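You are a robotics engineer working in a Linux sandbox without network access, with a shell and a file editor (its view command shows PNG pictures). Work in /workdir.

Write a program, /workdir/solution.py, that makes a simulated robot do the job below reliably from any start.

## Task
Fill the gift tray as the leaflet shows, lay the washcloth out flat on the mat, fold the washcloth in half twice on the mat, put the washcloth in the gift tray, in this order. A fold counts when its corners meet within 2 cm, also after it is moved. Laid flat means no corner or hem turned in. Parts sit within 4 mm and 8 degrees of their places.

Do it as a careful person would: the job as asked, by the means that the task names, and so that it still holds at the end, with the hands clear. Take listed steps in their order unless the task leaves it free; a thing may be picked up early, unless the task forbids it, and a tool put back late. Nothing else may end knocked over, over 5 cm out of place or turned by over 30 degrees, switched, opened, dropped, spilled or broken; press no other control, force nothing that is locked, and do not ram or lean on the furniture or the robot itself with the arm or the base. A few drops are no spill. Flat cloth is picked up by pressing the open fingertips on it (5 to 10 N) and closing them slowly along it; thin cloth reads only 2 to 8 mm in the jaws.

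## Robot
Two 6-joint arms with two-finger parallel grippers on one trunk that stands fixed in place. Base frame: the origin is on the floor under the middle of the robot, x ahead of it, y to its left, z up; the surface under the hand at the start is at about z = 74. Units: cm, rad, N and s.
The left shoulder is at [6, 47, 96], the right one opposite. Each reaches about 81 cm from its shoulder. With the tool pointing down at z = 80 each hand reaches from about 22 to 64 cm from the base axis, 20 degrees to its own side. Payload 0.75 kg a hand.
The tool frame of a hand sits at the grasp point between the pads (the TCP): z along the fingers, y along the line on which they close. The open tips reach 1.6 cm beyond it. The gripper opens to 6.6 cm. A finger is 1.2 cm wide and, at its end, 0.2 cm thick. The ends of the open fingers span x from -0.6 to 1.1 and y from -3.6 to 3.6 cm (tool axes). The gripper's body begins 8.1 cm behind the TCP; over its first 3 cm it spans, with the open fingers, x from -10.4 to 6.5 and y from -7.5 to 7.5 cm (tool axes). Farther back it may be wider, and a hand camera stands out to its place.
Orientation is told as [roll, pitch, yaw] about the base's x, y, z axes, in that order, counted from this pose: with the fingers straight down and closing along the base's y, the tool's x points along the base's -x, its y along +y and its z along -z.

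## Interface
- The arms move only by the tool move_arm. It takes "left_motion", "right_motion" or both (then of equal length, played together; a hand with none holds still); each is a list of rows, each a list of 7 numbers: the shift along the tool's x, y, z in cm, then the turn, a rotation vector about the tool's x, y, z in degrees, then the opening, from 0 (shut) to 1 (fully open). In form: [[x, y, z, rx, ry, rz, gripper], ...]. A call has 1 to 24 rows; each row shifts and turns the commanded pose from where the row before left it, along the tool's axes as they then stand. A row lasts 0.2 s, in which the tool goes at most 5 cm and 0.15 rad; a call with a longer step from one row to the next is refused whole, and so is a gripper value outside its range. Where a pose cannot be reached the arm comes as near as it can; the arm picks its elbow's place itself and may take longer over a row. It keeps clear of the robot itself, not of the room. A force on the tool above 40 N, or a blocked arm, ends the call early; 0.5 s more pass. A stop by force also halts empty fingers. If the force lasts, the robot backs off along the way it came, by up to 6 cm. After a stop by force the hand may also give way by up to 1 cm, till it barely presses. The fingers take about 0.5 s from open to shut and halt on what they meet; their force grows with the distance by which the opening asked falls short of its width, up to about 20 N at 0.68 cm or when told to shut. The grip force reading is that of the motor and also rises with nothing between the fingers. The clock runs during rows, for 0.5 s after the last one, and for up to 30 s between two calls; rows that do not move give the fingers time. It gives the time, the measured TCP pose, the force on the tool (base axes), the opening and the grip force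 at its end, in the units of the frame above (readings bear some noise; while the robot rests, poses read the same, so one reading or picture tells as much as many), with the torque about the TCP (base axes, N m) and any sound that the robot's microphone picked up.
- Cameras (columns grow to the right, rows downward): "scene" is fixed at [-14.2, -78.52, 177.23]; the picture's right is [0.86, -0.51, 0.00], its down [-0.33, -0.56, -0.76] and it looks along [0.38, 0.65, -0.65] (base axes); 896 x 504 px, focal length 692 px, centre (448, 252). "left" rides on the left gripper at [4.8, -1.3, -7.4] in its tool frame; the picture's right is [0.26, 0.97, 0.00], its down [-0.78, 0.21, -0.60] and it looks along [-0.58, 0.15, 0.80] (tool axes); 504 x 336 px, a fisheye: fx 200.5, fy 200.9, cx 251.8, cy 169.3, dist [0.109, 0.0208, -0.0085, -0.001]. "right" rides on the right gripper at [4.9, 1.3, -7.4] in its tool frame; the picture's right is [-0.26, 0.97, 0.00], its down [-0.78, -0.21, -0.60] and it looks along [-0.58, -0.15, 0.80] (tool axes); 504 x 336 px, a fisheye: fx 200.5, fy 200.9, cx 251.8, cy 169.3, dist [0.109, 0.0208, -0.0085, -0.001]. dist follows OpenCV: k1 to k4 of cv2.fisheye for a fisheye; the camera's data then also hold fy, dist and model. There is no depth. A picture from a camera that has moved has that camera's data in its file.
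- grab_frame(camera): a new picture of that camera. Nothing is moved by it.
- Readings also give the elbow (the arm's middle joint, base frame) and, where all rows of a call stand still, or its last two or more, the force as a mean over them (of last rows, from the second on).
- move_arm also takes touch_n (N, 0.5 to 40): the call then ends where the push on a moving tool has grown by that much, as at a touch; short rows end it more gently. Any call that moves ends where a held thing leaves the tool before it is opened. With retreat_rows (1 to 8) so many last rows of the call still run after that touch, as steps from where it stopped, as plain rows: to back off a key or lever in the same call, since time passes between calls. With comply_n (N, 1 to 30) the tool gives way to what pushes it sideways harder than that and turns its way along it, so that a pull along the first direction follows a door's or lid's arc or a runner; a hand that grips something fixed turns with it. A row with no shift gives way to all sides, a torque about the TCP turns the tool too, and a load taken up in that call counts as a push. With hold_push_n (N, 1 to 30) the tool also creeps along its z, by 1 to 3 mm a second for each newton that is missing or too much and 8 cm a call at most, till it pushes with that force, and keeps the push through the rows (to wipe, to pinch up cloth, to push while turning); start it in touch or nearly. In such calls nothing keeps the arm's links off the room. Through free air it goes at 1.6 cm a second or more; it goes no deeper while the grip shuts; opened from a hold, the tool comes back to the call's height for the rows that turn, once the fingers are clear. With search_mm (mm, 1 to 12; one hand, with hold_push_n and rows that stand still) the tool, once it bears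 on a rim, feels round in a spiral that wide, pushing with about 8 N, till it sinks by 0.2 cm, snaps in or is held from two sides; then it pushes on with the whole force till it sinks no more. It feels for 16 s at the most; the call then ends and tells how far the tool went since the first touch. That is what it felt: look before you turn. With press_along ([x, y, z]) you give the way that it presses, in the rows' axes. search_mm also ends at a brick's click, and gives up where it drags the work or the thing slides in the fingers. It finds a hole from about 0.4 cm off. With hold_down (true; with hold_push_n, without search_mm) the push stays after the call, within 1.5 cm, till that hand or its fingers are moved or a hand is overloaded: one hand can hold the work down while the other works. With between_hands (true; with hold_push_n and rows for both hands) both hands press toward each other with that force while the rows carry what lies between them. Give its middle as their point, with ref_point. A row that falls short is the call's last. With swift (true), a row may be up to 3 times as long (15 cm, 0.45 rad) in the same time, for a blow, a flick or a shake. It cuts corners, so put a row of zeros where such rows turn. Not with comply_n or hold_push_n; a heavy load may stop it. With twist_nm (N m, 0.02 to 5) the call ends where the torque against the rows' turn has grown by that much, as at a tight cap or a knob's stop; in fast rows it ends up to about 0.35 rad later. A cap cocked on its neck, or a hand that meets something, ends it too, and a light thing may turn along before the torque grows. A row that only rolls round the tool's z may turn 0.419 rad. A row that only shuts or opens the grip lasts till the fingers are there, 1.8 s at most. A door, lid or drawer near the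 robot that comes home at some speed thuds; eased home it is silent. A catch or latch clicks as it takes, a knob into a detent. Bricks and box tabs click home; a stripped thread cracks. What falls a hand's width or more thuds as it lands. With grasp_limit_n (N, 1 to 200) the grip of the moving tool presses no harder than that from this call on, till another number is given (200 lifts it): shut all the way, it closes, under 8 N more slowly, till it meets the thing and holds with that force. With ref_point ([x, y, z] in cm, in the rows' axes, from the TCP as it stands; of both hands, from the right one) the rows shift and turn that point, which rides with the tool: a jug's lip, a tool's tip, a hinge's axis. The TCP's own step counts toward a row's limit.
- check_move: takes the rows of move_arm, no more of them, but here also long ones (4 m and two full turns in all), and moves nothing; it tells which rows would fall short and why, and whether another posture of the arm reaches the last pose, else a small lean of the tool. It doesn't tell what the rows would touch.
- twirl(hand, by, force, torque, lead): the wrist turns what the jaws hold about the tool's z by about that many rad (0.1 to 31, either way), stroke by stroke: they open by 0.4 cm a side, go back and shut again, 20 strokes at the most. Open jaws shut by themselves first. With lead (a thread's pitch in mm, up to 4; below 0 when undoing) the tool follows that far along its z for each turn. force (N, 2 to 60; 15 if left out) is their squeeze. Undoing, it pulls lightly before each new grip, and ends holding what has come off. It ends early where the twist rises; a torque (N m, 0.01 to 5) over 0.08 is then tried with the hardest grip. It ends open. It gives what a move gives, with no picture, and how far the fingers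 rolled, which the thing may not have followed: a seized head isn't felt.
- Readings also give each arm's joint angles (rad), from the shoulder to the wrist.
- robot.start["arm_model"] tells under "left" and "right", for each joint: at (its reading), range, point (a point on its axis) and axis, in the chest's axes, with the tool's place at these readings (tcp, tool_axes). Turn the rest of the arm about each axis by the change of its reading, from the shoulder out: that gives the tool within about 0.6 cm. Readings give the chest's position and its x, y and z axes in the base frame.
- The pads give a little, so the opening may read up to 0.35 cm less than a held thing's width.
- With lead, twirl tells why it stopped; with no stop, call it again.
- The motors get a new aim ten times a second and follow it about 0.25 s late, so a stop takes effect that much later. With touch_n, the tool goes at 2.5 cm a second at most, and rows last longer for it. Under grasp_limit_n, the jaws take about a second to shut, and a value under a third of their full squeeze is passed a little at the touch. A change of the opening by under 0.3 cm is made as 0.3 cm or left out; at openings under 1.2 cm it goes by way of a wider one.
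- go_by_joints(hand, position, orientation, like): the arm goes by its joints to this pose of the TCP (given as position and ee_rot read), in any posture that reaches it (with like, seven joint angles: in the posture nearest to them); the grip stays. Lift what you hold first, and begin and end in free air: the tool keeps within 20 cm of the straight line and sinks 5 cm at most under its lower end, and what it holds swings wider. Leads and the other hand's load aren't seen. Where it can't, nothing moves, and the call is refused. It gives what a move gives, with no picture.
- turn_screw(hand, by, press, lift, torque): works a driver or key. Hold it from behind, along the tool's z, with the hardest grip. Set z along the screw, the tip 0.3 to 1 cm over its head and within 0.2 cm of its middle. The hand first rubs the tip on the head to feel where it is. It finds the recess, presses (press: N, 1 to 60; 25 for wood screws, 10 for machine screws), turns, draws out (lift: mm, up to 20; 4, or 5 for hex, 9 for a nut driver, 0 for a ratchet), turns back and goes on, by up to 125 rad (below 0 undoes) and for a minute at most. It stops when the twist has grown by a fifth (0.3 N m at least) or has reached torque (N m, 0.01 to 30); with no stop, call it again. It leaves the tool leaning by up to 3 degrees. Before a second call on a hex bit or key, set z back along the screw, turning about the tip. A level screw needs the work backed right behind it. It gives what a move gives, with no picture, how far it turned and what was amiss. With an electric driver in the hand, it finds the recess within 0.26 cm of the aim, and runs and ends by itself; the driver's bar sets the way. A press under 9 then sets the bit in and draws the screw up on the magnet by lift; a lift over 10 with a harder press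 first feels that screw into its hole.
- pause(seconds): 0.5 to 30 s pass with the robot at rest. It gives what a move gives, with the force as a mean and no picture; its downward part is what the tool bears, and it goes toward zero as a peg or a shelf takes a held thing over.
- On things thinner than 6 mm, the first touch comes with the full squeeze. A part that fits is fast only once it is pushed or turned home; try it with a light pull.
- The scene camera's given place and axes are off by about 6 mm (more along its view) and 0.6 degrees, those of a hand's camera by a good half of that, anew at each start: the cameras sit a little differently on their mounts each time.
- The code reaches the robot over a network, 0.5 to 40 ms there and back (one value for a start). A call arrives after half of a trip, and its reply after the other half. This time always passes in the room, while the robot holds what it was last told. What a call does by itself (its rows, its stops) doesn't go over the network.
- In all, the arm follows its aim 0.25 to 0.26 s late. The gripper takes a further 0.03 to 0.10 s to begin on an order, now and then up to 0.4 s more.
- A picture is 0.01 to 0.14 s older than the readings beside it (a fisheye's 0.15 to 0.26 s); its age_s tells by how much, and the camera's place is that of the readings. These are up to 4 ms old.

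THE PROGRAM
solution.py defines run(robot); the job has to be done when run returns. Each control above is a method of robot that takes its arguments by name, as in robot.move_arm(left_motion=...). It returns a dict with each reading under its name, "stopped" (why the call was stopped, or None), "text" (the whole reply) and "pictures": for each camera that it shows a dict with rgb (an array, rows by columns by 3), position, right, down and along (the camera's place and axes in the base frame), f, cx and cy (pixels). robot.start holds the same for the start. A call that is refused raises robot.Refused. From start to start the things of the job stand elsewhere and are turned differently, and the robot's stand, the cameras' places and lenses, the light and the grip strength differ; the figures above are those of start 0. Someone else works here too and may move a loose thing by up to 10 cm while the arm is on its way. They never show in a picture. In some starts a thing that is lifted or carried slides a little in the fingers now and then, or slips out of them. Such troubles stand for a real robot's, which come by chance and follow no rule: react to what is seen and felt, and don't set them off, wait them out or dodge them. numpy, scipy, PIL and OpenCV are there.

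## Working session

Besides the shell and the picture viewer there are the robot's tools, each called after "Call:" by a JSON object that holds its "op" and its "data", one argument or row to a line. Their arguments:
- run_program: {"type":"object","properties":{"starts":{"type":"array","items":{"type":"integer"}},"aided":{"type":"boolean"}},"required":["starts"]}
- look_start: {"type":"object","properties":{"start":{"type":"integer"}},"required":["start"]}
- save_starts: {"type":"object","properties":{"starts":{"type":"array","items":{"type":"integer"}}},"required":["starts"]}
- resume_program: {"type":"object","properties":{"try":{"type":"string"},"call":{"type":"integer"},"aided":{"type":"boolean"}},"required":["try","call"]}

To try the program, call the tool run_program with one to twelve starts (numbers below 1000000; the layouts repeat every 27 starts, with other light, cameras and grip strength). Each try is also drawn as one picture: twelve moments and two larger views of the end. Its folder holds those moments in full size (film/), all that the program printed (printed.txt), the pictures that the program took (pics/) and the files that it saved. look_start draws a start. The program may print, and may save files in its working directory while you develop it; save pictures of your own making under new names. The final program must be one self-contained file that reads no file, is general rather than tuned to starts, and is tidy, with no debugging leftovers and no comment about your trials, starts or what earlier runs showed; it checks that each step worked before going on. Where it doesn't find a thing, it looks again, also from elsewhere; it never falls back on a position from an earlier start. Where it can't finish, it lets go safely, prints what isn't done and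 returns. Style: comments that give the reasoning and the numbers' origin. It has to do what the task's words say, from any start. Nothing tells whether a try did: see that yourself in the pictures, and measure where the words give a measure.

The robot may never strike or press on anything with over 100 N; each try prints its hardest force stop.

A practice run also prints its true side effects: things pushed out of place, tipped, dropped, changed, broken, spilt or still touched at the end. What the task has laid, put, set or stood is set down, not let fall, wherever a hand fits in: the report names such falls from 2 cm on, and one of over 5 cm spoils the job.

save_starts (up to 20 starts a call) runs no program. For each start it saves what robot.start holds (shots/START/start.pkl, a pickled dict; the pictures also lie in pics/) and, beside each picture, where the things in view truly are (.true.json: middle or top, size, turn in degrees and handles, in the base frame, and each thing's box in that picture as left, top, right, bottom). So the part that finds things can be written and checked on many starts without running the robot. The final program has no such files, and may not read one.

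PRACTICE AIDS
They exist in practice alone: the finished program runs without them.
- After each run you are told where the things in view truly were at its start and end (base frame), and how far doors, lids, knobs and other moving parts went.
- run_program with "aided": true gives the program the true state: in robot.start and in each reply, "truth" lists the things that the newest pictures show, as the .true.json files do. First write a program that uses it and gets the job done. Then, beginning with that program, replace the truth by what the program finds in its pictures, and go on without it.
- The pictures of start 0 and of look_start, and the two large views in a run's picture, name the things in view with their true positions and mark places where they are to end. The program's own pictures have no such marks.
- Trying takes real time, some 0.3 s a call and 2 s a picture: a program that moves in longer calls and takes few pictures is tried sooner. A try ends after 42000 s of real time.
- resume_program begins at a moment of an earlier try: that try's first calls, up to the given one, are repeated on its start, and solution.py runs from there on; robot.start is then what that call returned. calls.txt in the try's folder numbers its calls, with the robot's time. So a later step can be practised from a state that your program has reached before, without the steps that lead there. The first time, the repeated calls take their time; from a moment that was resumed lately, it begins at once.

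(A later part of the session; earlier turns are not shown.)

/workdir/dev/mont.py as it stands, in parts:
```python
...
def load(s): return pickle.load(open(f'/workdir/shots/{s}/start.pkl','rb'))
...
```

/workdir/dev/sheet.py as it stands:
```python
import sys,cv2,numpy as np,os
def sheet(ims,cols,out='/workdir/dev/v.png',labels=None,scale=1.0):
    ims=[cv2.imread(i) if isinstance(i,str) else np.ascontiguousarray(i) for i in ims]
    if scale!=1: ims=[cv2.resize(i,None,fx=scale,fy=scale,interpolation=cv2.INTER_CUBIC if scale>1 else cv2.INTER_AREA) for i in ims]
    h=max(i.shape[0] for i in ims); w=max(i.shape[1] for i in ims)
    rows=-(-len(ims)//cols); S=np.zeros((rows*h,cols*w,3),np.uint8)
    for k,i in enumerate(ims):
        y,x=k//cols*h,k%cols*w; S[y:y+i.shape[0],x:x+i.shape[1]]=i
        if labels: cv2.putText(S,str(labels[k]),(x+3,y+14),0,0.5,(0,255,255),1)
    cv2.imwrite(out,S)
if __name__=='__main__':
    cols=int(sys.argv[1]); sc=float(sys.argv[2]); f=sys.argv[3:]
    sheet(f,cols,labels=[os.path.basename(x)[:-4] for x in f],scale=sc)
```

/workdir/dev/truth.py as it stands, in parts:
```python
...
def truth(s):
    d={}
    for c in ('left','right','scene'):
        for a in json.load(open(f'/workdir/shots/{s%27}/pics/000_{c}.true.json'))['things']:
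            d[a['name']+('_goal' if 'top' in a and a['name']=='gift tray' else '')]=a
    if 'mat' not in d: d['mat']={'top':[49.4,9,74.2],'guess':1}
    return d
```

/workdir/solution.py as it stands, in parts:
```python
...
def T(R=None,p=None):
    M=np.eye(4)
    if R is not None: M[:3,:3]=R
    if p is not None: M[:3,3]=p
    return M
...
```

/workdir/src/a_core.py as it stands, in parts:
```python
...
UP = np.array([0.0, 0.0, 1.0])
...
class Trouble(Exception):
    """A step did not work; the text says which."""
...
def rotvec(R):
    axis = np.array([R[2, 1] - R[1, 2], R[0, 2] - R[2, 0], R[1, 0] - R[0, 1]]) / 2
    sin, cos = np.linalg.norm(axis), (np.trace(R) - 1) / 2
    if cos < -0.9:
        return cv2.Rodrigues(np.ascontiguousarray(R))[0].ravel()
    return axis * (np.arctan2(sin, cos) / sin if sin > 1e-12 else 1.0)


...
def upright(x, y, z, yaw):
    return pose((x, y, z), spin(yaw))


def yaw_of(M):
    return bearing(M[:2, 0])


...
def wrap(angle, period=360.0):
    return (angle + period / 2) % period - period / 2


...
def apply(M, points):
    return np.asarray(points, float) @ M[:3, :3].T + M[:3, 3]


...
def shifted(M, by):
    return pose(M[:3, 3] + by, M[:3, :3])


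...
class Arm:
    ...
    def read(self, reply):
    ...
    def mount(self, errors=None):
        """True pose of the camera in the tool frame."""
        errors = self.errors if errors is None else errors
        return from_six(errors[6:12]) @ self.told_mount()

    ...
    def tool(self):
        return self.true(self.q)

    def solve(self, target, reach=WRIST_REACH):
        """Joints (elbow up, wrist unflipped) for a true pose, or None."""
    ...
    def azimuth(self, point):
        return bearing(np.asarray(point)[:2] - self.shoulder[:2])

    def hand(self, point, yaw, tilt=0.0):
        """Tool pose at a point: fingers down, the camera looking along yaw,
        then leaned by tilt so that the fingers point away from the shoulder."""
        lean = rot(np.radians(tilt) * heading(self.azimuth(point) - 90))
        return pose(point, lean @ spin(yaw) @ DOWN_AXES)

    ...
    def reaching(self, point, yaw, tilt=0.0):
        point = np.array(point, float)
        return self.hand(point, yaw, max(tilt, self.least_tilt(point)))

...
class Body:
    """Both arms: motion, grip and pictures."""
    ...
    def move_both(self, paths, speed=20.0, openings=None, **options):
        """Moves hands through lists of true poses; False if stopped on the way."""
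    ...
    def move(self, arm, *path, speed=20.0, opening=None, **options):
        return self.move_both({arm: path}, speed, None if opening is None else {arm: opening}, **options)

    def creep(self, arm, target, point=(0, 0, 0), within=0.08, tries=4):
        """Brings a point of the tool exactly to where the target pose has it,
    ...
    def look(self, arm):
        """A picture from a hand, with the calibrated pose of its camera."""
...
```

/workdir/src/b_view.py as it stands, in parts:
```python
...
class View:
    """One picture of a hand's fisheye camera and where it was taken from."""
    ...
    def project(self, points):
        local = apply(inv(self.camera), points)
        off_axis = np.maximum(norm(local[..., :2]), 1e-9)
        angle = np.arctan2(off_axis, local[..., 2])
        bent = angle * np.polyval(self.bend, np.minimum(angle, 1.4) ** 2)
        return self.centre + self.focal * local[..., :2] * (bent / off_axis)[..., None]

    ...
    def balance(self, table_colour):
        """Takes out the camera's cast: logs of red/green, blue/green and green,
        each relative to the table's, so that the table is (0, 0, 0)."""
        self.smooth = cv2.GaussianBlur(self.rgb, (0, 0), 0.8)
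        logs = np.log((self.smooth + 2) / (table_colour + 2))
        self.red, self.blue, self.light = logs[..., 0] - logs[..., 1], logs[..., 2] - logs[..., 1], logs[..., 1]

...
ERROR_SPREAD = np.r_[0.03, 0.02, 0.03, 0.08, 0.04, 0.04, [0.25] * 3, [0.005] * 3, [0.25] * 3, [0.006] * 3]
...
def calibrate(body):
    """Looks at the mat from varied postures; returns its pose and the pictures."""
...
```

```bash
cd /workdir; cat dev/geo.py; cat dev/explib.py; cat dev/e2.py; cat dev/lay.py
```

```text
import numpy as np, cv2, pickle
from scipy.spatial.transform import Rotation as Rot
R0=np.diag([-1.,1,-1])
def rpy(r): return Rot.from_euler('xyz',r).as_matrix()@R0
def T(R=None,p=None):
    M=np.eye(4)
    if R is not None: M[:3,:3]=R
    if p is not None: M[:3,3]=p
    return M
def Rz(a): return Rot.from_euler('z',a,degrees=True).as_matrix()
def inv(M): return T(M[:3,:3].T,-M[:3,:3].T@M[:3,3])
def ap(M,P): return np.asarray(P,float)@M[:3,:3].T+M[:3,3]
def ex(v): return T(Rot.from_rotvec(v[3:]).as_matrix(),v[:3])
def lg(M): return np.r_[M[:3,3],Rot.from_matrix(M[:3,:3]).as_rotvec()]
def campose(p):
    R=np.c_[p['right'],p['down'],p['along']]; U,_,V=np.linalg.svd(R); return T(U@V,p['position'])
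def proj(p,Pc):
    Pc=np.asarray(Pc,float)
    if 'dist' in p:
        r=np.hypot(Pc[...,0],Pc[...,1]); th=np.arctan2(r,Pc[...,2]); k=p['dist']; t2=th*th
        s=th*(1+t2*(k[0]+t2*(k[1]+t2*(k[2]+t2*k[3]))))/np.maximum(r,1e-9)
        return np.stack([p['cx']+p['f']*s*Pc[...,0],p['cy']+p['fy']*s*Pc[...,1]],-1)
    return np.stack([p['cx']+p['f']*Pc[...,0]/Pc[...,2],p['cy']+p['f']*Pc[...,1]/Pc[...,2]],-1)
def rays(p,uv):
    uv=np.asarray(uv,float)
    x=(uv[...,0]-p['cx'])/p['f']; y=(uv[...,1]-p['cy'])/p.get('fy',p['f'])
    if 'dist' in p:
        td=np.maximum(np.hypot(x,y),1e-9); k=p['dist']; th=td.copy()
        for _ in range(12):
            t2=th*th; th=td/(1+t2*(k[0]+t2*(k[1]+t2*(k[2]+t2*k[3]))))
        return np.stack([x/td*np.sin(th),y/td*np.sin(th),np.cos(th)],-1)
    d=np.stack([x,y,np.ones_like(x)],-1); return d/np.linalg.norm(d,axis=-1,keepdims=True)
def rectify(p,C,F,xr,yr,res,z=0):
    """picture p with camera pose C drawn on plane z of frame F; columns = x, rows = -y"""
    X,Y=np.meshgrid(np.arange(xr[0],xr[1],res),np.arange(yr[1],yr[0],-res))
    uv=proj(p,ap(inv(C)@F,np.stack([X,Y,np.full_like(X,z)],-1))).astype(np.float32)
    return cv2.remap(p['rgb'],uv[...,0],uv[...,1],cv2.INTER_CUBIC)
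def pics(log):
    out=[];last=None
    for tag,r in log:
        if tag[0]=='pic': out.append((tag[1],tag[2],r['pictures'][tag[1]],last))
        else: last=r
    return out

class Kin:
    """product-of-exponentials model from robot.start['arm_model']"""
    J=[0,1,3,4,5,6]
    def __init__(s,st,h):
        m=st['arm_model'][h]; J=s.J
        s.at=np.array(m['at'])[J]; s.rng=np.array(m['range'])[J]
        s.pt=np.array(m['point'])[J]+st['chest position']; s.ax=np.array(m['axis'])[J]; s.ax/=np.linalg.norm(s.ax,axis=1)[:,None]
        U,_,V=np.linalg.svd(np.array(m['tool_axes']).T); s.home=T(U@V,np.array(m['tcp'])+st['chest position'])
    def fk(s,q,jac=False):
        M=np.eye(4); Rs=Rot.from_rotvec(s.ax*(q-s.at)[:,None]).as_matrix(); A=[];P=[]
        for i in range(6):
            A.append(M[:3,:3]@s.ax[i]); P.append(ap(M,s.pt[i])); M=M@T(Rs[i],s.pt[i]-Rs[i]@s.pt[i])
        M=M@s.home
        if not jac: return M
        A=np.array(A);P=np.array(P); s.A=A; s.P=P
        return M,np.vstack([np.cross(A,M[:3,3]-P).T,A.T])
    def ik(s,M,q):
        q=q.copy()
        for _ in range(40):
            F,J=s.fk(q,True); e=np.r_[M[:3,3]-F[:3,3],20*Rot.from_matrix(M[:3,:3]@F[:3,:3].T).as_rotvec()]
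            if np.abs(e).max()<1e-4: break
            J[3:]*=20; d=np.linalg.solve(J.T@J+0.01*np.eye(6),J.T@e); q+=d/max(1,np.abs(d).max()/0.4)
        return q
def toolpose(r,h): return T(rpy(r[h+'_ee_rot']),r[h+'_position'])
def joints(r,h): return np.array(r[h+'_joint angles'])[Kin.J]
import time
SH={'left':np.array([6,47.]),'right':np.array([6,-47.])}
def pose(h,p,yaw=0,tilt=0):
    d=np.array(p[:2])-SH[h]; d/=np.linalg.norm(d)
    return T(Rot.from_rotvec(np.radians(tilt)*np.array([d[1],-d[0],0])).as_matrix()@Rz(yaw)@R0,p)
def azim(h,p): d=np.array(p[:2])-SH[h]; return np.degrees(np.arctan2(d[1],d[0]))
def mintilt(h,p,reach=58):
    r=np.linalg.norm(np.array(p[:2])-SH[h])
    for t in range(0,91):
        a=np.radians(t)
        if np.hypot(r-20*np.sin(a),p[2]+20*np.cos(a)-96)<reach: return t
    return 90
class Bot:
    def __init__(s,robot):
        s.r=robot; s.last=robot.start; s.log=[]; s.cmd={h:toolpose(s.last,h) for h in SH}; s.g={h:1.0 for h in SH}; s.K={h:Kin(robot.start,h) for h in SH}; s.truth=robot.start.get('truth')
    def th(s,n): return [a for a in s.truth if a['name']==n][0]
    def go(s,left=None,right=None,gl=None,gr=None,v=4.0,w=0.14,hold=0,nmin=1,**kw):
        tg={h:(t if isinstance(t,list) else [t]) for h,t in (('left',left),('right',right)) if t is not None}
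        for h,g in (('left',gl),('right',gr)):
            if g is not None: tg.setdefault(h,[s.cmd[h]]*max([1]+[len(t) for t in tg.values()]))
        rows={h:[] for h in tg}; cur={h:s.cmd[h] for h in tg}
        for k in range(len(next(iter(tg.values())))):
            n=int(max(nmin,*[np.ceil(max(np.linalg.norm(d[:3])/v,np.linalg.norm(d[3:])/w)) for d in [lg(inv(cur[h])@tg[h][k]) for h in tg]]))
            for h in tg:
                d=lg(inv(cur[h])@tg[h][k]); A=cur[h]
                for i in range(1,n+1):
                    B=cur[h]@ex(d*i/n); e=lg(inv(A)@B); rows[h].append([*map(float,e[:3]),*map(float,np.degrees(e[3:]))]); A=B
                cur[h]=tg[h][k]
        for h in tg:
            g={'left':gl,'right':gr}[h]; g=s.g[h] if g is None else g
            rows[h]=[r+[float(x)] for r,x in zip(rows[h],np.linspace(s.g[h],g,len(rows[h])+1)[1:])]+[[0.]*6+[float(g)]]*hold; s.g[h]=g
        N=len(next(iter(rows.values()))); t=time.time()
        for k in range(0,N,24):
            r=s.r.move_arm(**{h+'_motion':rows[h][k:k+24] for h in rows},**kw)
            if r['stopped']: print('STOP',r['stopped'],'|',r['text'].replace('\n','; ')); break
        s.last=r; s.log.append((('go',{h:cur[h] for h in tg}),r))
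        for h in tg:
            s.cmd[h]=cur[h] if not r['stopped'] else toolpose(r,h)
            print(f" t{r['time']} real{time.time()-t:.0f} {h[0]}",cur[h][:3,3].round(1),'err',(toolpose(r,h)-cur[h])[:3,3].round(2),'F',r[h+'_contact_force'],'w',r[h+'_gripper_width'],r[h+'_gripper_force'])
        return r
    def pic(s,c,tag,wait=0.0):
        if wait: s.last=s.r.pause(seconds=0.5); s.log.append((('pause',),s.last))
        r=s.r.grab_frame(camera=c); s.log.append((('pic',c,tag),r)); s.truth=r.get('truth') or s.truth
        w=[a for a in r.get('truth',[]) if a['name']=='washcloth']
        if w and c=='scene': print('pic',tag,w[0]['own_corners'],w[0]['lies_open'],w[0]['top_z'])
        return r['pictures'][c]
    def save(s): pickle.dump(s.log,open('log.pkl','wb'))
def shifted(M,d): M=M.copy(); M[:3,3]+=d; return M
def calib(b):
    rng=np.random.default_rng(0)
    for h,sg in (('left',1),('right',-1)):
        o='right' if h=='left' else 'left'
        b.go(**{o:pose(o,[30,-sg*35,102],0)})
        base=[(35,8,90,-50,15),(35,8,90,-100,10),(28,4,88,0,5),(42,12,95,-120,10),(45,0,86,-170,35),(30,15,100,-60,0),(36,12,82,-90,0)]
        for x,y,z,yaw,tl in base:
            p=np.array([x,sg*y,z]); M=pose(h,p,sg*yaw,tl)
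            b.go(**{h:M}); b.pic(h,'early'); b.pic(h,'cal',1)
            q=b.K[h].ik(M,joints(b.last,h))
            d=rng.choice([-1,1],6)*0.05
            for k in (1,-1):
                b.go(**{h:[b.K[h].fk(q+k*d),M]},nmin=2); b.pic(h,'cal',1)
def hang(b,which):
    c=b.th('washcloth')
    b.go(right=pose('right',[35,-25,100],70,35),left=pose('left',[35,35,102],0))
    b.pic('scene','start')
    if which=='top': p=np.array(c['centre']); z=c['top_z']-3.0; yaw=-30
    else:
        p=np.array(c['own_corners'][1]); d=np.array(c['centre'])-p; d[2]=0; d/=np.linalg.norm(d); p=p+1.5*d; z=74.6; yaw=np.degrees(np.arctan2(-d[1],-d[0]))
    b.go(left=pose('left',[p[0],p[1],88],yaw),gl=1.0 if which=='top' else 0.7); b.pic('left','above')
    b.go(left=pose('left',[p[0],p[1],z],yaw),v=2); b.pic('left','down')
    b.go(gl=0,nmin=6,hold=2); b.pic('left','shut')
    b.go(left=pose('left',[p[0],p[1],95],yaw),v=3); b.pic('scene','half')
    P=[38,12,121]
    b.go(left=pose('left',P,-50,45),v=3); b.pic('scene','hang',1); b.pic('right','hang'); b.pic('left','hang')
    for y in (10,70):
        b.go(left=pose('left',P,y,45)); b.pic('scene','hang',1); b.pic('right','hang')
    b.go(left=pose('left',P,-50,45))
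    b.go(right=pose('right',[35,-35,105],70,15))
    b.go(left=[pose('left',[40,-5,110],-50,55),pose('left',[40,3,100],-50,30),pose('left',[40,14,84],-50,10),pose('left',[40,22,77],-50,0)],v=2.5); b.pic('scene','laid')
    b.go(gl=0.7,hold=1); b.go(left=pose('left',[36,22,100],-90,0),gl=1); b.pic('scene','rel',1); b.pic('left','rel')
def run(robot):
    b=Bot(robot); t0=time.time(); print('clock',t0)
    try:
        x=b.th('gift tray')['centre'][0]
        if x==42.8: calib(b)
        elif x==44.0 or x==43.9 or b.th('gift tray')['yaw']==-67: hang(b,'top')
        else: hang(b,'corner')
    finally:
        b.save(); print('clock',time.time(),time.time()-t0)
from geo import *; from mont import load; from truth import truth; from sheet import sheet
np.set_printoptions(precision=2,suppress=True,linewidth=200)
ims=[]
for s in range(27):
    t=truth(s); im=np.full((170,300,3),255,np.uint8)
    f=lambda P:np.int32(np.c_[(58-P[:,1])*2.3,(85-P[:,0])*2.3])
    def box(c,sz,yaw,col):
        P=np.array([[-1,-1,0],[1,-1,0],[1,1,0],[-1,1,0]])*[sz[0]/2,sz[1]/2,0]@Rz(yaw).T+c; cv2.polylines(im,[f(P)],True,col,1)
    box(t['mat']['top'],(38,38),0,(150,0,0))
    for n,col in (('gift tray',(0,150,200)),('wooden insert',(0,50,150)),('card rest',(200,0,200)),('leaflet',(0,0,0))):
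        if n in t: box(t[n]['centre'],t[n]['size'],t[n]['yaw'],col)
    box(np.array(t['gift tray']['centre'])+Rz(t['gift tray']['yaw'])@[0,10.2,0],(19.8,5.8),t['gift tray']['yaw'],(0,200,0))
    cv2.circle(im,tuple(f(np.array([t['washcloth']['centre']]))[0].tolist()),20,(100,100,255),1)
    for y in (47,-47): cv2.circle(im,tuple(f(np.array([[6,y]]))[0].tolist()),int(59*2.3),(200,200,200),1)
    cv2.putText(im,str(s),(3,15),0,0.5,(0,0,0),1); ims.append(im)
sheet(ims,5)
from collections import defaultdict
S=defaultdict(list)
for s in range(40):
    t=truth(s); p=load(s)['pictures']['scene']; C=inv(campose(p)); img=cv2.GaussianBlur(p['rgb'],(0,0),0.7).astype(float)
    def col(P):
        u=proj(p,ap(C,np.atleast_2d(P))).round().astype(int); u=u[(u>=0).all(1)&(u<[896,504]).all(1)]; return np.median(img[u[:,1],u[:,0]],0)
    g=np.random.default_rng(0).uniform(-1,1,(200,3))*[1,1,0]
    tab=col(np.r_[g*6+[55,58,74],g*6+[68,-55,74],g*6+[66,45,74]])
    S['table'].append(tab)
    for n,P in (('mat',g*14+t['mat']['top']),('cloth',g*4+t['washcloth']['centre']),('tray',g*8+t['gift tray']['centre']),('insert',(g*[9,2.8,0])@Rz(t['wooden insert']['yaw']).T+t['wooden insert']['centre']+[0,0,1.5]),('candle',t['lavender candle']['centre']),('soap',t['honey soap']['centre']),('plate',g*[8,20,0]+[3,0,83])):
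        S[n].append(col(P)/tab)
for n,v in S.items():
    v=np.array(v); L=np.log(v+1e-3); ch=np.c_[L[:,0]-L[:,1],L[:,2]-L[:,1],L[:,1]]
    print(n,np.nanpercentile(ch,[15,50,85],axis=0).T.ravel())
```

View /workdir/dev/v.png

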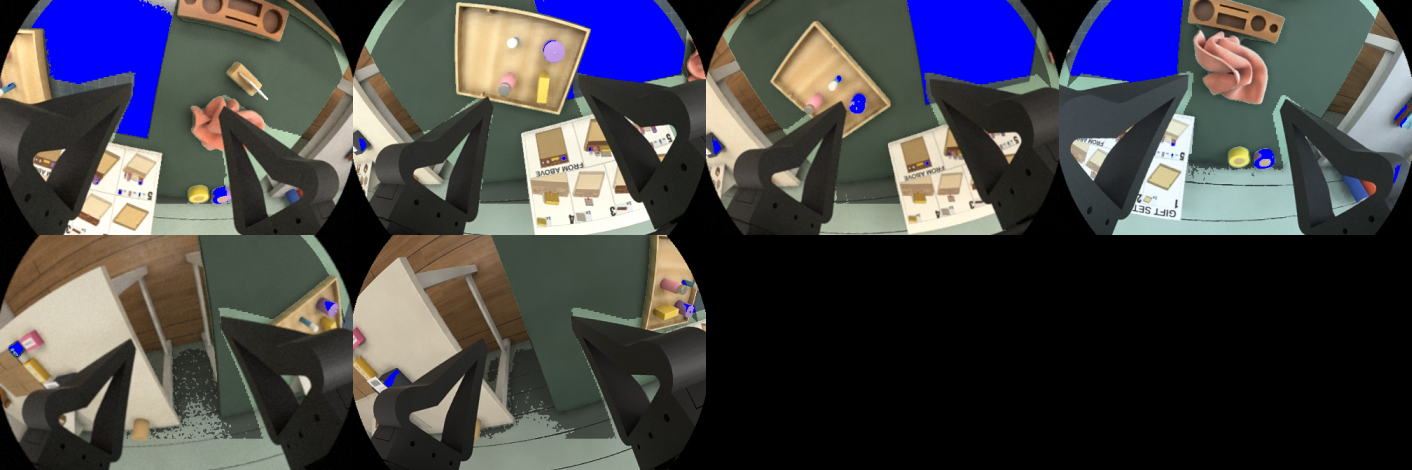

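View /workdir/start0/pics/000_scene.png

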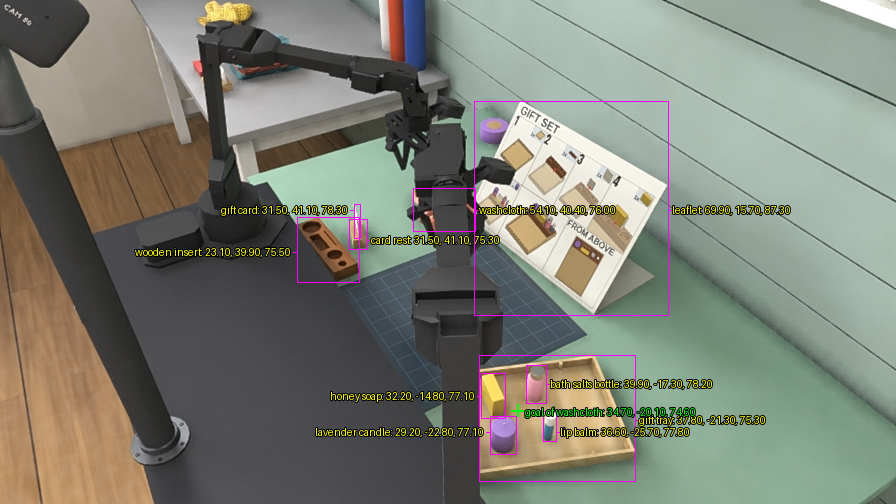

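```bash
cd /workdir; cat > dev/log.py <<'EOF'


# ---- development only: logging wrapper ----
import pickle, traceback
np.set_printoptions(precision=2, suppress=True, linewidth=200)
class Logged:
    def __init__(s, robot):
        s.r = robot; s.start = robot.start; s.Refused = robot.Refused; s.log = [('start', {}, robot.start)]
        s.truth = {a['name'] + ('_goal' if 'top' in a and a['name'] == 'gift tray' else ''): a for a in robot.start.get('truth') or []}
        s.time = 0; s.n = 0
    def __getattr__(s, name):
        f = getattr(s.r, name)
        def g(**k):
            r = f(**k); s.n += 1; s.log.append((name, k, r)); s.time = r.get('time', s.time)
            for a in r.get('truth') or []:
                s.truth[a['name'] + ('_goal' if 'top' in a and a['name'] == 'gift tray' else '')] = a
            if r.get('stopped'): print(f'[{s.n} t{s.time}] STOP', r['stopped'])
            return r
        return g
    def note(s, tag, **k): s.log.append(('note', dict(tag=tag, n=s.n, time=s.time, **k), {}))
    def save(s): pickle.dump(s.log, open('log.pkl', 'wb'))
LOG = None
_look = Body.look
def _logged_look(self, arm):
    v = _look(self, arm)
    LOG.note('view', arm=arm.name, q=v.q, errors=arm.errors.copy(), mounts=list(arm.mounts), width=arm.width, camera=v.camera, tool=v.tool, colour=self.table_colour[arm.name])
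    return v
Body.look = _logged_look
def say(*a): print(f'[{LOG.n} t{LOG.time:.0f}]', *a); LOG.note('say', text=' '.join(map(str, a)))
def logged(main):
    def run(robot):
        global LOG
        LOG = Logged(robot); t0 = time.time()
        try: main(LOG)
        except Exception: traceback.print_exc()
        finally:
            LOG.save(); print('sim', LOG.time, 'real', round(time.time() - t0), 'cpu', round(time.process_time()))
    return run
def TP(name):
    a = LOG.truth[name]; return upright(*a['centre'], a.get('yaw', 0))
EOF
cat > dev/e3.py <<'EOF'
def viewing(arm, point, distance, yaw, tilt=0.0, ahead=8.0):
    for t in range(int(tilt), 80, 3):
        M = arm.hand(point, yaw, t)
        d = M[:3, :3] @ np.array([-np.sin(np.radians(ahead)), 0, np.cos(np.radians(ahead))])
        M[:3, 3] = point - distance * d - M[:3, :3] @ arm.mount()[:3, 3]
        if arm.solve(M) is not None: return M
    raise Trouble('no view')
def main(robot):
    b = Body(robot); L, R = b.arms
    mat, views = calibrate(b)
    say('mat', mat[:3, 3], yaw_of(mat), 'truth', LOG.truth.get('mat', {}).get('top'))
    for a in b.arms: say(a.name, np.round(a.errors / ERROR_SPREAD, 1))
    LOG.note('cal', mat=mat, errors={a.name: a.errors for a in b.arms}, mounts={a.name: a.mounts for a in b.arms})
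    ins, rest, tray = TP('wooden insert'), TP('card rest'), TP('gift tray')
    def near(yaw, to, period=180): return to + wrap(yaw - to, period)
    pi, pr = ins[:3, 3] + UP * 1.5, rest[:3, 3] + UP * 2
    yi = near(yaw_of(ins) + 90, L.azimuth(pi)); yr = near(yaw_of(rest) + 90, L.azimuth(pr))
    end = apply(tray, [0, 10.2, 0]); front = apply(tray, [0, -4, 2]); yt = near(yaw_of(tray), R.azimuth(tray[:3, 3]), 90); ye = near(yaw_of(tray) + 90, R.azimuth(end))
    items = [TP(n)[:3, 3] for n in ('lavender candle', 'honey soap', 'bath salts bottle', 'lip balm')]
    lv = [viewing(L, pi, 28, yi), viewing(L, pi, 18, yi, 0, 0), viewing(L, apply(ins, [5, 0, 1.5]), 17, yi, 0, 10), viewing(L, apply(ins, [-5, 0, 1.5]), 17, yi, 0, 10), viewing(L, pi, 20, yi, 25, 15),
          viewing(L, pr, 20, yr, 0, 15), viewing(L, pr, 20, yr + 70, 0, 15), viewing(L, pr, 22, yr, 30, 10)]
    rv = [viewing(R, tray[:3, 3], 36, yt), viewing(R, end, 22, ye), viewing(R, front, 26, yt, 20), viewing(R, front, 26, yt + 80, 0)] + [viewing(R, p, 18, R.azimuth(p), 0, 15) for p in items]
    for A, B in zip(lv, rv):
        b.move_both({L: [A], R: [B]})
        say('miss', (L.tool - A)[:3, 3], (R.tool - B)[:3, 3])
        b.look(L); b.look(R)
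    M = R.reaching(end + UP * 14, ye)
    b.move(R, M)
    for d in ([0, 0, 0], [0, 0, -3], [0.15, 0, -3], [0.15, -0.2, -3], [0, 0, -4], [0, 0, -5], [-0.1, 0.1, -5]):
        n = LOG.n; T = shifted(M, d); ok = b.creep(R, T); say('creep', d, ok, LOG.n - n, (R.tool - T)[:3, 3], np.degrees(rotvec(R.tool[:3, :3] @ T[:3, :3].T)))
    say(R.lag[1] * 1e3, R.lag[-1] * 1e3)
run = logged(main)
EOF
cat src/a_core.py src/b_view.py dev/log.py dev/e3.py > solution.py; python -c "import solution"
```

```text
(no output)
```

Call:
{"op": "run_program", "data": {
  "starts": [0,3],
  "aided": true
}}

```text
start 0: the program ran to its end; ended at 78 s after 87 calls; force stops 0; side effects: none; picture: runs/005_start0/film.png
truly, at the start (base frame, cm): gift tray middle [37.8, -21.3, 75.3], turned -111.0 degrees; wooden insert middle [23.1, 39.9, 75.5], turned -87.0 degrees; lavender candle middle [29.2, -22.8, 77.1], turned -111.0 degrees; bath salts bottle middle [39.9, -17.3, 78.2], turned -111.0 degrees; lip balm middle [36.6, -25.7, 77.8], turned -111.0 degrees; honey soap middle [32.2, -14.8, 77.1], turned -103.0 degrees; gift card middle [31.5, 41.1, 78.3], turned -108.0 degrees; washcloth middle [54.1, 40.4, 76.0], its own corners [[51.6, 42.2, 74.3], [49.6, 26.5, 74.5], [63.5, 39.9, 74.3], [60.8, 49.1, 74.3]], 35% lying open; mat top [39.4, 9.0, 74.2], turned -90.0 degrees; gift tray top [34.7, -20.1, 74.6], turned -111.0 degrees; card rest middle [31.5, 41.1, 75.3], turned -108.0 degrees; leaflet middle [69.9, 15.7, 87.3], turned -83.0 degrees
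truly, at the end (base frame, cm): gift tray middle [37.8, -21.3, 75.3], turned -111.0 degrees; wooden insert middle [23.1, 39.9, 75.5], turned -87.0 degrees; lavender candle middle [29.2, -22.8, 77.1], turned -111.0 degrees; bath salts bottle middle [39.9, -17.3, 78.2], turned -111.0 degrees; lip balm middle [36.6, -25.7, 77.8], turned -111.0 degrees; honey soap middle [32.2, -14.8, 77.1], turned -103.0 degrees; gift card middle [31.5, 41.1, 78.3], turned -108.0 degrees; washcloth middle [54.1, 40.4, 76.0], its own corners [[51.6, 42.2, 74.3], [49.6, 26.5, 74.5], [63.5, 39.9, 74.3], [60.8, 49.1, 74.3]], 35% lying open; mat top [39.4, 9.0, 74.2], turned -90.0 degrees; gift tray top [34.7, -20.1, 74.6], turned -111.0 degrees; card rest middle [31.5, 41.1, 75.3], turned -108.0 degrees; leaflet middle [69.9, 15.7, 87.3], turned -83.0 degrees
[26 t24] mat [39.65  8.5  74.2 ] -0.645614586187881 truth [39.4, 9.0, 74.2]
[26 t24] left [ 0.5  0.6 -0.2 -0.1 -0.8  1.   0.4  0.  -3.5 -1.  -1.2 -0.1 -0.1 -0.4  0.4  0.4 -1.5 -0.1]
[26 t24] right [-0.1  0.1  0.  -0.3  0.4 -0.2 -1.2 -1.  -0.4  0.7 -1.5 -0.   0.1  0.4  0.2 -0.3 -0.4 -0. ]
[27 t27] miss [-0.69  0.04 -0.79] [-0.15  0.08 -0.91]
[31 t31] miss [-0.69  0.43 -0.73] [-0.91 -0.78 -1.94]
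[35 t35] miss [-0.77  0.24 -0.68] [-0.51 -0.15 -0.64]
[39 t39] miss [-0.77  0.2  -0.39] [-0.07 -0.27 -0.89]
[43 t43] miss [ 2.38  1.7  -0.84] [1.16 1.92 2.53]
[47 t46] miss [ 2.56  1.77 -3.34] [-4.89  2.19  2.38]
[51 t49] miss [ 2.23  1.55 -3.23] [-5.27  7.95  2.41]
[55 t53] miss [ 2.62  1.35 -2.35] [1.25 7.57 2.38]
[63 t60] creep [0, 0, 0] False 4 [-0.26 12.78  2.58] [ 0.41 -0.73 35.92]
[67 t64] creep [0, 0, -3] False 4 [ 0.18 13.1   4.14] [ 1.12 -2.64 36.07]
[71 t66] creep [0.15, 0, -3] False 4 [-0.02 13.01  3.87] [ 0.91 -2.21 36.05]
[75 t69] creep [0.15, -0.2, -3] False 4 [ 0.12 13.09  3.71] [ 0.86 -2.21 36.06]
[79 t72] creep [0, 0, -4] False 4 [ 0.15 12.79  3.94] [ 0.75 -2.09 35.91]
[83 t75] creep [0, 0, -5] False 4 [ 0.25 12.88  4.16] [ 0.86 -2.33 35.84]
[87 t78] creep [-0.1, 0.1, -5] False 4 [ 0.23 12.77  3.76] [ 1.04 -2.33 35.92]
[87 t78] [ -7.   -14.   -50.     7.38  -7.   -50.  ] [50.   50.   16.   23.92 50.   12.  ]
sim 78.5 real 363 cpu 5

start 3: the program ran to its end; ended at 79 s after 85 calls; force stops 0; side effects: none; picture: runs/005_start3/film.png
truly, at the start (base frame, cm): gift tray middle [38.8, -28.6, 75.3], turned -154.0 degrees; wooden insert middle [25.4, 30.3, 75.5], turned -87.0 degrees; lavender candle middle [31.5, -23.9, 77.2], turned -154.0 degrees; bath salts bottle middle [43.1, -27.1, 78.2], turned -154.0 degrees; lip balm middle [35.0, -31.1, 77.8], turned -154.0 degrees; honey soap middle [39.1, -20.1, 77.1], turned -146.0 degrees; gift card middle [34.7, 33.5, 78.3], turned -125.0 degrees; washcloth middle [44.3, 29.6, 76.3], its own corners [[43.4, 30.3, 74.2], [37.9, 20.5, 74.5], [51.1, 32.6, 74.9], [52.9, 37.0, 74.3]], 25% lying open; mat top [39.4, -1.0, 74.2], turned -90.0 degrees; gift tray top [37.4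, -25.6, 74.7], turned -154.0 degrees; card rest middle [34.7, 33.5, 75.3], turned -125.0 degrees
truly, at the end (base frame, cm): gift tray middle [38.8, -28.6, 75.3], turned -154.0 degrees; wooden insert middle [25.4, 30.3, 75.5], turned -87.0 degrees; lavender candle middle [31.5, -23.9, 77.2], turned -154.0 degrees; bath salts bottle middle [43.1, -27.1, 78.2], turned -154.0 degrees; lip balm middle [35.0, -31.1, 77.8], turned -154.0 degrees; gift card middle [34.7, 33.5, 78.3], turned -125.0 degrees; washcloth middle [44.3, 29.6, 76.3], its own corners [[43.4, 30.3, 74.2], [37.9, 20.5, 74.5], [51.1, 32.6, 74.9], [52.9, 37.0, 74.3]], 25% lying open; mat top [39.4, -1.0, 74.2], turned -90.0 degrees; gift tray top [37.4, -25.6, 74.7], turned -154.0 degrees; card rest middle [34.7, 33.5, 75.3], turned -125.0 degrees; leaflet middle [74.4, -8.6, 87.3], turned -76.0 degrees
[26 t24] mat [39.72 -1.51 74.2 ] -0.3409671097353203 truth [39.4, -1.0, 74.2]
[26 t24] left [-0.4 -0.1  0.   0.7 -0.7 -0.3 -0.8  1.2  1.7 -0.3 -0.2  0.   0.1 -0.2  0.2 -0.4  0.6  0.1]
[26 t24] right [ 1.   0.2 -0.1 -1.3 -0.  -0.4 -0.2  0.2 -1.3 -1.1 -2.1 -0.1 -0.1  0.2  0.3 -0.7 -0.4  0.2]
[27 t26] miss [-0.5   0.42 -0.89] [-0.21  0.04 -0.8 ]
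[31 t30] miss [-0.53  0.51 -0.85] [-0.69 -0.47 -1.17]
[35 t34] miss [-0.26 -0.17 -0.46] [-0.48  0.06 -0.67]
[39 t39] miss [-0.32  0.42 -0.5 ] [-0.03 -0.33 -0.79]
[43 t42] miss [-0.49  0.1  -0.38] [-0.58 -0.32 -0.69]
[47 t46] miss [-0.17  0.3  -0.66] [-0.09 -0.42 -0.89]
[51 t49] miss [-0.48 -0.05 -0.53] [-0.83 -0.23 -1.01]
[55 t53] miss [-0.46  0.2  -0.4 ] [-0.41 -0.72 -0.56]
[63 t61] creep [0, 0, 0] False 4 [-0.11 -0.03 -0.11] [0.2  0.39 0.15]
[67 t65] creep [0, 0, -3] False 4 [ 0.25 -0.03  0.19] [ 0.18 -0.22 -0.12]
[69 t67] creep [0.15, 0, -3] True 2 [ 0.06  0.   -0.01] [ 0.01 -0.36  0.14]
[73 t70] creep [0.15, -0.2, -3] False 4 [-0.02  0.09 -0.06] [-0.13 -0.02  0.32]
[77 t73] creep [0, 0, -4] False 4 [ 0.01 -0.09 -0.12] [ 0.09  0.02 -0.03]
[81 t76] creep [0, 0, -5] True 4 [ 0.04 -0.06  0.03] [ 0.05  0.04 -0.03]
[85 t79] creep [-0.1, 0.1, -5] False 4 [ 0.08  0.08 -0.08] [-0.03  0.08 -0.13]
[85 t79] [-3.59 -0.26  3.54  1.74  5.29 -7.26] [ 4.6  21.6  15.38  0.23  7.72  7.45]
sim 79.1 real 369 cpu 5
```

```bash
cd /workdir; cat > dev/rd.py <<'EOF'
import sys,pickle,glob; sys.path.insert(0,'/workdir/dev')
import os
SRC=sorted(glob.glob('/workdir/src/[a-y]_*.py'))
exec(''.join(open(f).read() for f in SRC))
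from sheet import sheet
np.set_printoptions(precision=2,suppress=True,linewidth=200)
def rd(run): return pickle.load(open(f'/workdir/runs/{run}/log.pkl','rb'))
def calls(log): return [e for e in log if e[0] not in ('note','start')]
def tdict(tr): return {a['name']+('_goal' if 'top' in a and a['name']=='gift tray' else ''):a for a in tr or []}
def views(log, final=True):
    """Views of a log; calibration pictures get the final calibration"""
    st=log[0][2]; arms={h:Arm(h,st) for h in ('left','right')}; out=[]; tr=tdict(st.get('truth'))
    cal=[k for n,k,r in log if n=='note' and k['tag']=='cal']
    for n,k,r in log:
        if r.get('truth'): tr={**tr,**tdict(r['truth'])}
        if n=='grab_frame': pic=r['pictures'][k['camera']]
        if n=='note' and k['tag']=='view':
            a=arms[k['arm']]; a.q=k['q']; a.errors=k['errors']; a.mounts=k['mounts']; a.width=k['width']
            if final and cal and k['n']<=cal[0]['n']: a.errors=cal[0]['errors'][a.name]; a.mounts=cal[0]['mounts'][a.name]
            v=View(pic,a.tool@a.mount(),a); v.balance(k['colour']); v.truth=tr; v.n=k['n']; v.width=a.width; out.append(v)
    return out
def bgr(v): return np.uint8(v.rgb[:,:,::-1]).copy()
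def TPv(v,name): a=v.truth[name]; return upright(*a['centre'],a.get('yaw',0))
def rectify(v,F,xr,yr,res,z=0):
    X,Y=np.meshgrid(np.arange(xr[0],xr[1],res),np.arange(yr[1],yr[0],-res))
    uv=v.project(apply(F,np.stack([X,Y,np.full_like(X,z)],-1))).astype(np.float32)
    return cv2.remap(bgr(v),uv[...,0],uv[...,1],cv2.INTER_CUBIC)
EOF
cat > /tmp/a.py <<'EOF'
exec(open('/workdir/dev/rd.py').read())
log=rd('005_start0'); C=calls(log)
for i in (0,1,2,38,42,46): print(i+1,C[i][0],{k:(len(v) if isinstance(v,list) else v) for k,v in C[i][1].items()},C[i][2]['text'],'\n')
print(C[0][1], log[0][2]['left_position'], log[0][2]['left_joint angles'])
EOF
python /tmp/a.py; cat runs/005_start0/calls.txt | head -50
```

```text
1 go_by_joints {'hand': 'left', 'position': 3, 'orientation': 3, 'like': 7} time: 0.8
left_position: [38.72, 26.37, 99.0]
left_ee_rot: [0.015, 0.026, -0.002]
left_contact_force: [-0.4, 0.7, 0.8]
left_ft_torque: [-0.01, -0.01, -0.01]
left_gripper_width: 6.61
left_gripper_force: 0.0
left_joint angles: [0.562, 0.133, 0.0, 1.639, 0.0, 1.401, 0.56]
left_elbow: [14.39, 41.7, 124.92]
right_position: [28.42, -5.0, 105.8]
right_ee_rot: [-0.019, 0.011, 0.009]
right_contact_force: [0.9, 0.7, 0.1]
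right_ft_torque: [-0.02, 0.03, 0.05]
right_gripper_width: 6.61
right_gripper_force: 0.1
right_joint angles: [1.08, 0.456, 0.0, 0.932, 0.002, 1.775, 1.072]
right_elbow: [14.71, -30.59, 120.29]
chest position: [-0.0, -0.01, 96.0]
chest axes: [[1.0, 0.0, 0.0], [0.0, 1.0, 0.0], [0.0, 0.0, 1.0]] 

2 go_by_joints {'hand': 'right', 'position': 3, 'orientation': 3, 'like': 7} time: 1.5
left_position: [38.7, 26.38, 98.95]
left_ee_rot: [0.016, 0.028, -0.002]
left_contact_force: [-0.9, -0.4, 0.4]
left_ft_torque: [-0.01, 0.0, 0.0]
left_gripper_width: 6.61
left_gripper_force: 0.0
left_joint angles: [0.562, 0.134, 0.0, 1.639, 0.0, 1.401, 0.56]
left_elbow: [14.39, 41.7, 124.92]
right_position: [28.43, -4.98, 105.46]
right_ee_rot: [-0.028, 0.016, 0.009]
right_contact_force: [-0.6, -0.6, 0.8]
right_ft_torque: [-0.05, -0.01, 0.02]
right_gripper_width: 6.61
right_gripper_force: 0.1
right_joint angles: [1.08, 0.463, 0.0, 0.934, 0.002, 1.777, 1.072]
right_elbow: [14.79, -30.49, 120.2]
chest position: [-0.0, -0.01, 96.0]
chest axes: [[1.0, 0.0, 0.0], [0.0, 1.0, 0.0], [0.0, 0.0, 1.0]] 

3 move_arm {'left_motion': 6, 'right_motion': 6} time: 3.2
left_position: [29.95, 22.3, 105.23]
left_ee_rot: [-0.115, -0.213, -0.267]
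left_contact_force: [0.8, -1.6, 1.1]
left_ft_torque: [0.03, -0.01, 0.0]
left_gripper_width: 6.61
left_gripper_force: 0.0
left_joint angles: [0.806, -0.206, 0.0, 1.841, -0.009, 1.265, 0.529]
left_elbow: [5.8, 47.21, 126.58]
right_position: [29.93, -22.21, 105.26]
right_ee_rot: [0.126, -0.208, 0.255]
right_contact_force: [2.2, 2.6, 0.6]
right_ft_torque: [-0.06, 0.02, -0.05]
right_gripper_width: 6.61
right_gripper_force: 0.1
right_joint angles: [0.803, -0.204, 0.0, 1.84, 0.002, 1.264, 0.532]
right_elbow: [5.8, -47.22, 126.61]
left joints allow a turn about the tool's z of: [3.491, -2.443]
right joints allow a turn about the tool's z of: [2.443, -3.491]
chest position: [-0.0, -0.01, 96.0]
chest axes: [[1.0, 0.0, 0.0], [0.0, 1.0, 0.0], [0.0, 0.0, 1.0]] 

39 move_arm {'left_motion': 12, 'right_motion': 12} time: 39.4
left_position: [23.29, 46.79, 85.0]
left_ee_rot: [0.0, 0.054, 0.026]
left_contact_force: [1.0, 0.3, -1.5]
left_ft_torque: [-0.03, -0.05, 0.05]
left_gripper_width: 6.61
left_gripper_force: 0.1
left_joint angles: [0.009, -0.278, 0.0, 2.649, 0.003, 0.826, 0.033]
left_elbow: [3.5, 46.99, 126.51]
right_position: [33.42, -18.04, 94.69]
right_ee_rot: [0.005, -0.019, 2.597]
right_contact_force: [-3.3, -1.5, -1.0]
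right_ft_torque: [-0.02, -0.02, -0.05]
right_gripper_width: 6.61
right_gripper_force: 0.0
right_joint angles: [0.805, 0.194, 0.0, 1.703, 0.017, 1.253, -1.799]
right_elbow: [14.09, -38.61, 124.3]
left joints allow a turn about the tool's z of: [2.967, -2.967]
right joints allow a turn about the tool's z of: [4.712, -1.222]
chest position: [-0.0, -0.01, 96.0]
chest axes: [[1.0, 0.0, 0.0], [0.0, 1.0, 0.0], [0.0, 0.0, 1.0]] 

43 move_arm {'left_motion': 15, 'right_motion': 15} time: 42.8
left_position: [20.29, 44.88, 85.61]
left_ee_rot: [-0.092, -0.173, 0.052]
left_contact_force: [0.9, 0.3, 0.2]
left_ft_torque: [0.04, -0.02, -0.03]
left_gripper_width: 6.61
left_gripper_force: 0.1
left_joint angles: [0.045, -0.623, 0.0, 2.866, 0.113, 0.723, 0.012]
left_elbow: [-6.71, 47.61, 123.79]
left hand out of reach, approached as far as the arm can: row 9 (row 9: the arm would meet the robot's body; short by 0.5 cm and 0.035 rad)
right_position: [30.93, -21.02, 89.55]
right_ee_rot: [0.023, -0.014, 1.502]
right_contact_force: [2.4, 1.4, -0.5]
right_ft_torque: [-0.01, -0.02, 0.07]
right_gripper_width: 6.61
right_gripper_force: 0.1
right_joint angles: [0.791, 0.147, 0.0, 1.958, 0.03, 1.042, -0.728]
right_elbow: [13.2, -39.68, 124.83]
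left joints allow a turn about the tool's z of: [0.0, 0.0]
right joints allow a turn about the tool's z of: [3.665, -2.269]
chest position: [-0.0, -0.01, 96.0]
chest axes: [[1.0, 0.0, 0.0], [0.0, 1.0, 0.0], [0.0, 0.0, 1.0]] 

47 move_arm {'left_motion': 6, 'right_motion': 6} time: 45.6
left_position: [33.6, 44.69, 85.1]
left_ee_rot: [0.011, 0.258, -0.349]
left_contact_force: [-1.4, 0.0, 0.3]
left_ft_torque: [-0.02, -0.01, 0.04]
left_gripper_width: 6.61
left_gripper_force: 0.1
left_joint angles: [0.131, 0.155, 0.0, 2.159, -0.075, 1.079, -0.178]
left_elbow: [16.5, 45.58, 124.7]
right_position: [27.77, -12.72, 89.43]
right_ee_rot: [0.004, -0.018, 1.595]
right_contact_force: [-1.0, -2.2, -0.5]
right_ft_torque: [0.02, 0.05, 0.0]
right_gripper_width: 6.61
right_gripper_force: 0.0
right_joint angles: [1.0, 0.271, 0.0, 1.782, 0.012, 1.077, -0.602]
right_elbow: [13.39, -35.42, 123.3]
left joints allow a turn about the tool's z of: [2.793, -3.142]
right joints allow a turn about the tool's z of: [3.665, -2.443]
chest position: [-0.0, -0.01, 96.0]
chest axes: [[1.0, 0.0, 0.0], [0.0, 1.0, 0.0], [0.0, 0.0, 1.0]] 

{'hand': 'left', 'position': [38.77998127436986, 26.33000872071516, 99.32997941957588], 'orientation': [0.01000126415765954, 0.017000442880621438, -0.0020000836447973554], 'like': [0.5621326879999754, 0.12673025852791822, 0.0, 1.6355034143266893, 0.0008892642213391704, 1.3998311362523994, 0.5589055144489969]} [38.78, 26.33, 99.33] [0.562, 0.129, 0.0, 1.634, 0.002, 1.401, 0.56]
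1 0.8 s go_by_joints
2 1.5 s go_by_joints
3 3.2 s move_arm
4 4.2 s pause
5 4.2 s grab_frame
6 4.4 s grab_frame
7 6.5 s move_arm
8 7.5 s pause
9 7.5 s grab_frame
10 7.9 s grab_frame
11 11.4 s move_arm
12 12.4 s pause
13 12.4 s grab_frame
14 12.7 s grab_frame
15 15.0 s move_arm
16 16.0 s pause
17 16.0 s grab_frame
18 16.3 s grab_frame
19 19.1 s move_arm
20 20.1 s pause
21 20.1 s grab_frame
22 20.4 s grab_frame
23 22.9 s move_arm
24 23.9 s pause
25 23.9 s grab_frame
26 24.2 s grab_frame
27 26.9 s move_arm
28 27.9 s pause
29 27.9 s grab_frame
30 27.9 s grab_frame
31 31.1 s move_arm
32 32.1 s pause
33 32.1 s grab_frame
34 32.2 s grab_frame
35 35.3 s move_arm
36 36.3 s pause
37 36.3 s grab_frame
38 36.4 s grab_frame
39 39.4 s move_arm
40 40.4 s pause
41 40.4 s grab_frame
42 40.4 s grab_frame
43 42.8 s move_arm
44 43.8 s pause
45 43.8 s grab_frame
46 43.8 s grab_frame
47 45.6 s move_arm
48 46.6 s pause
49 46.6 s grab_frame
50 46.6 s grab_frame
```

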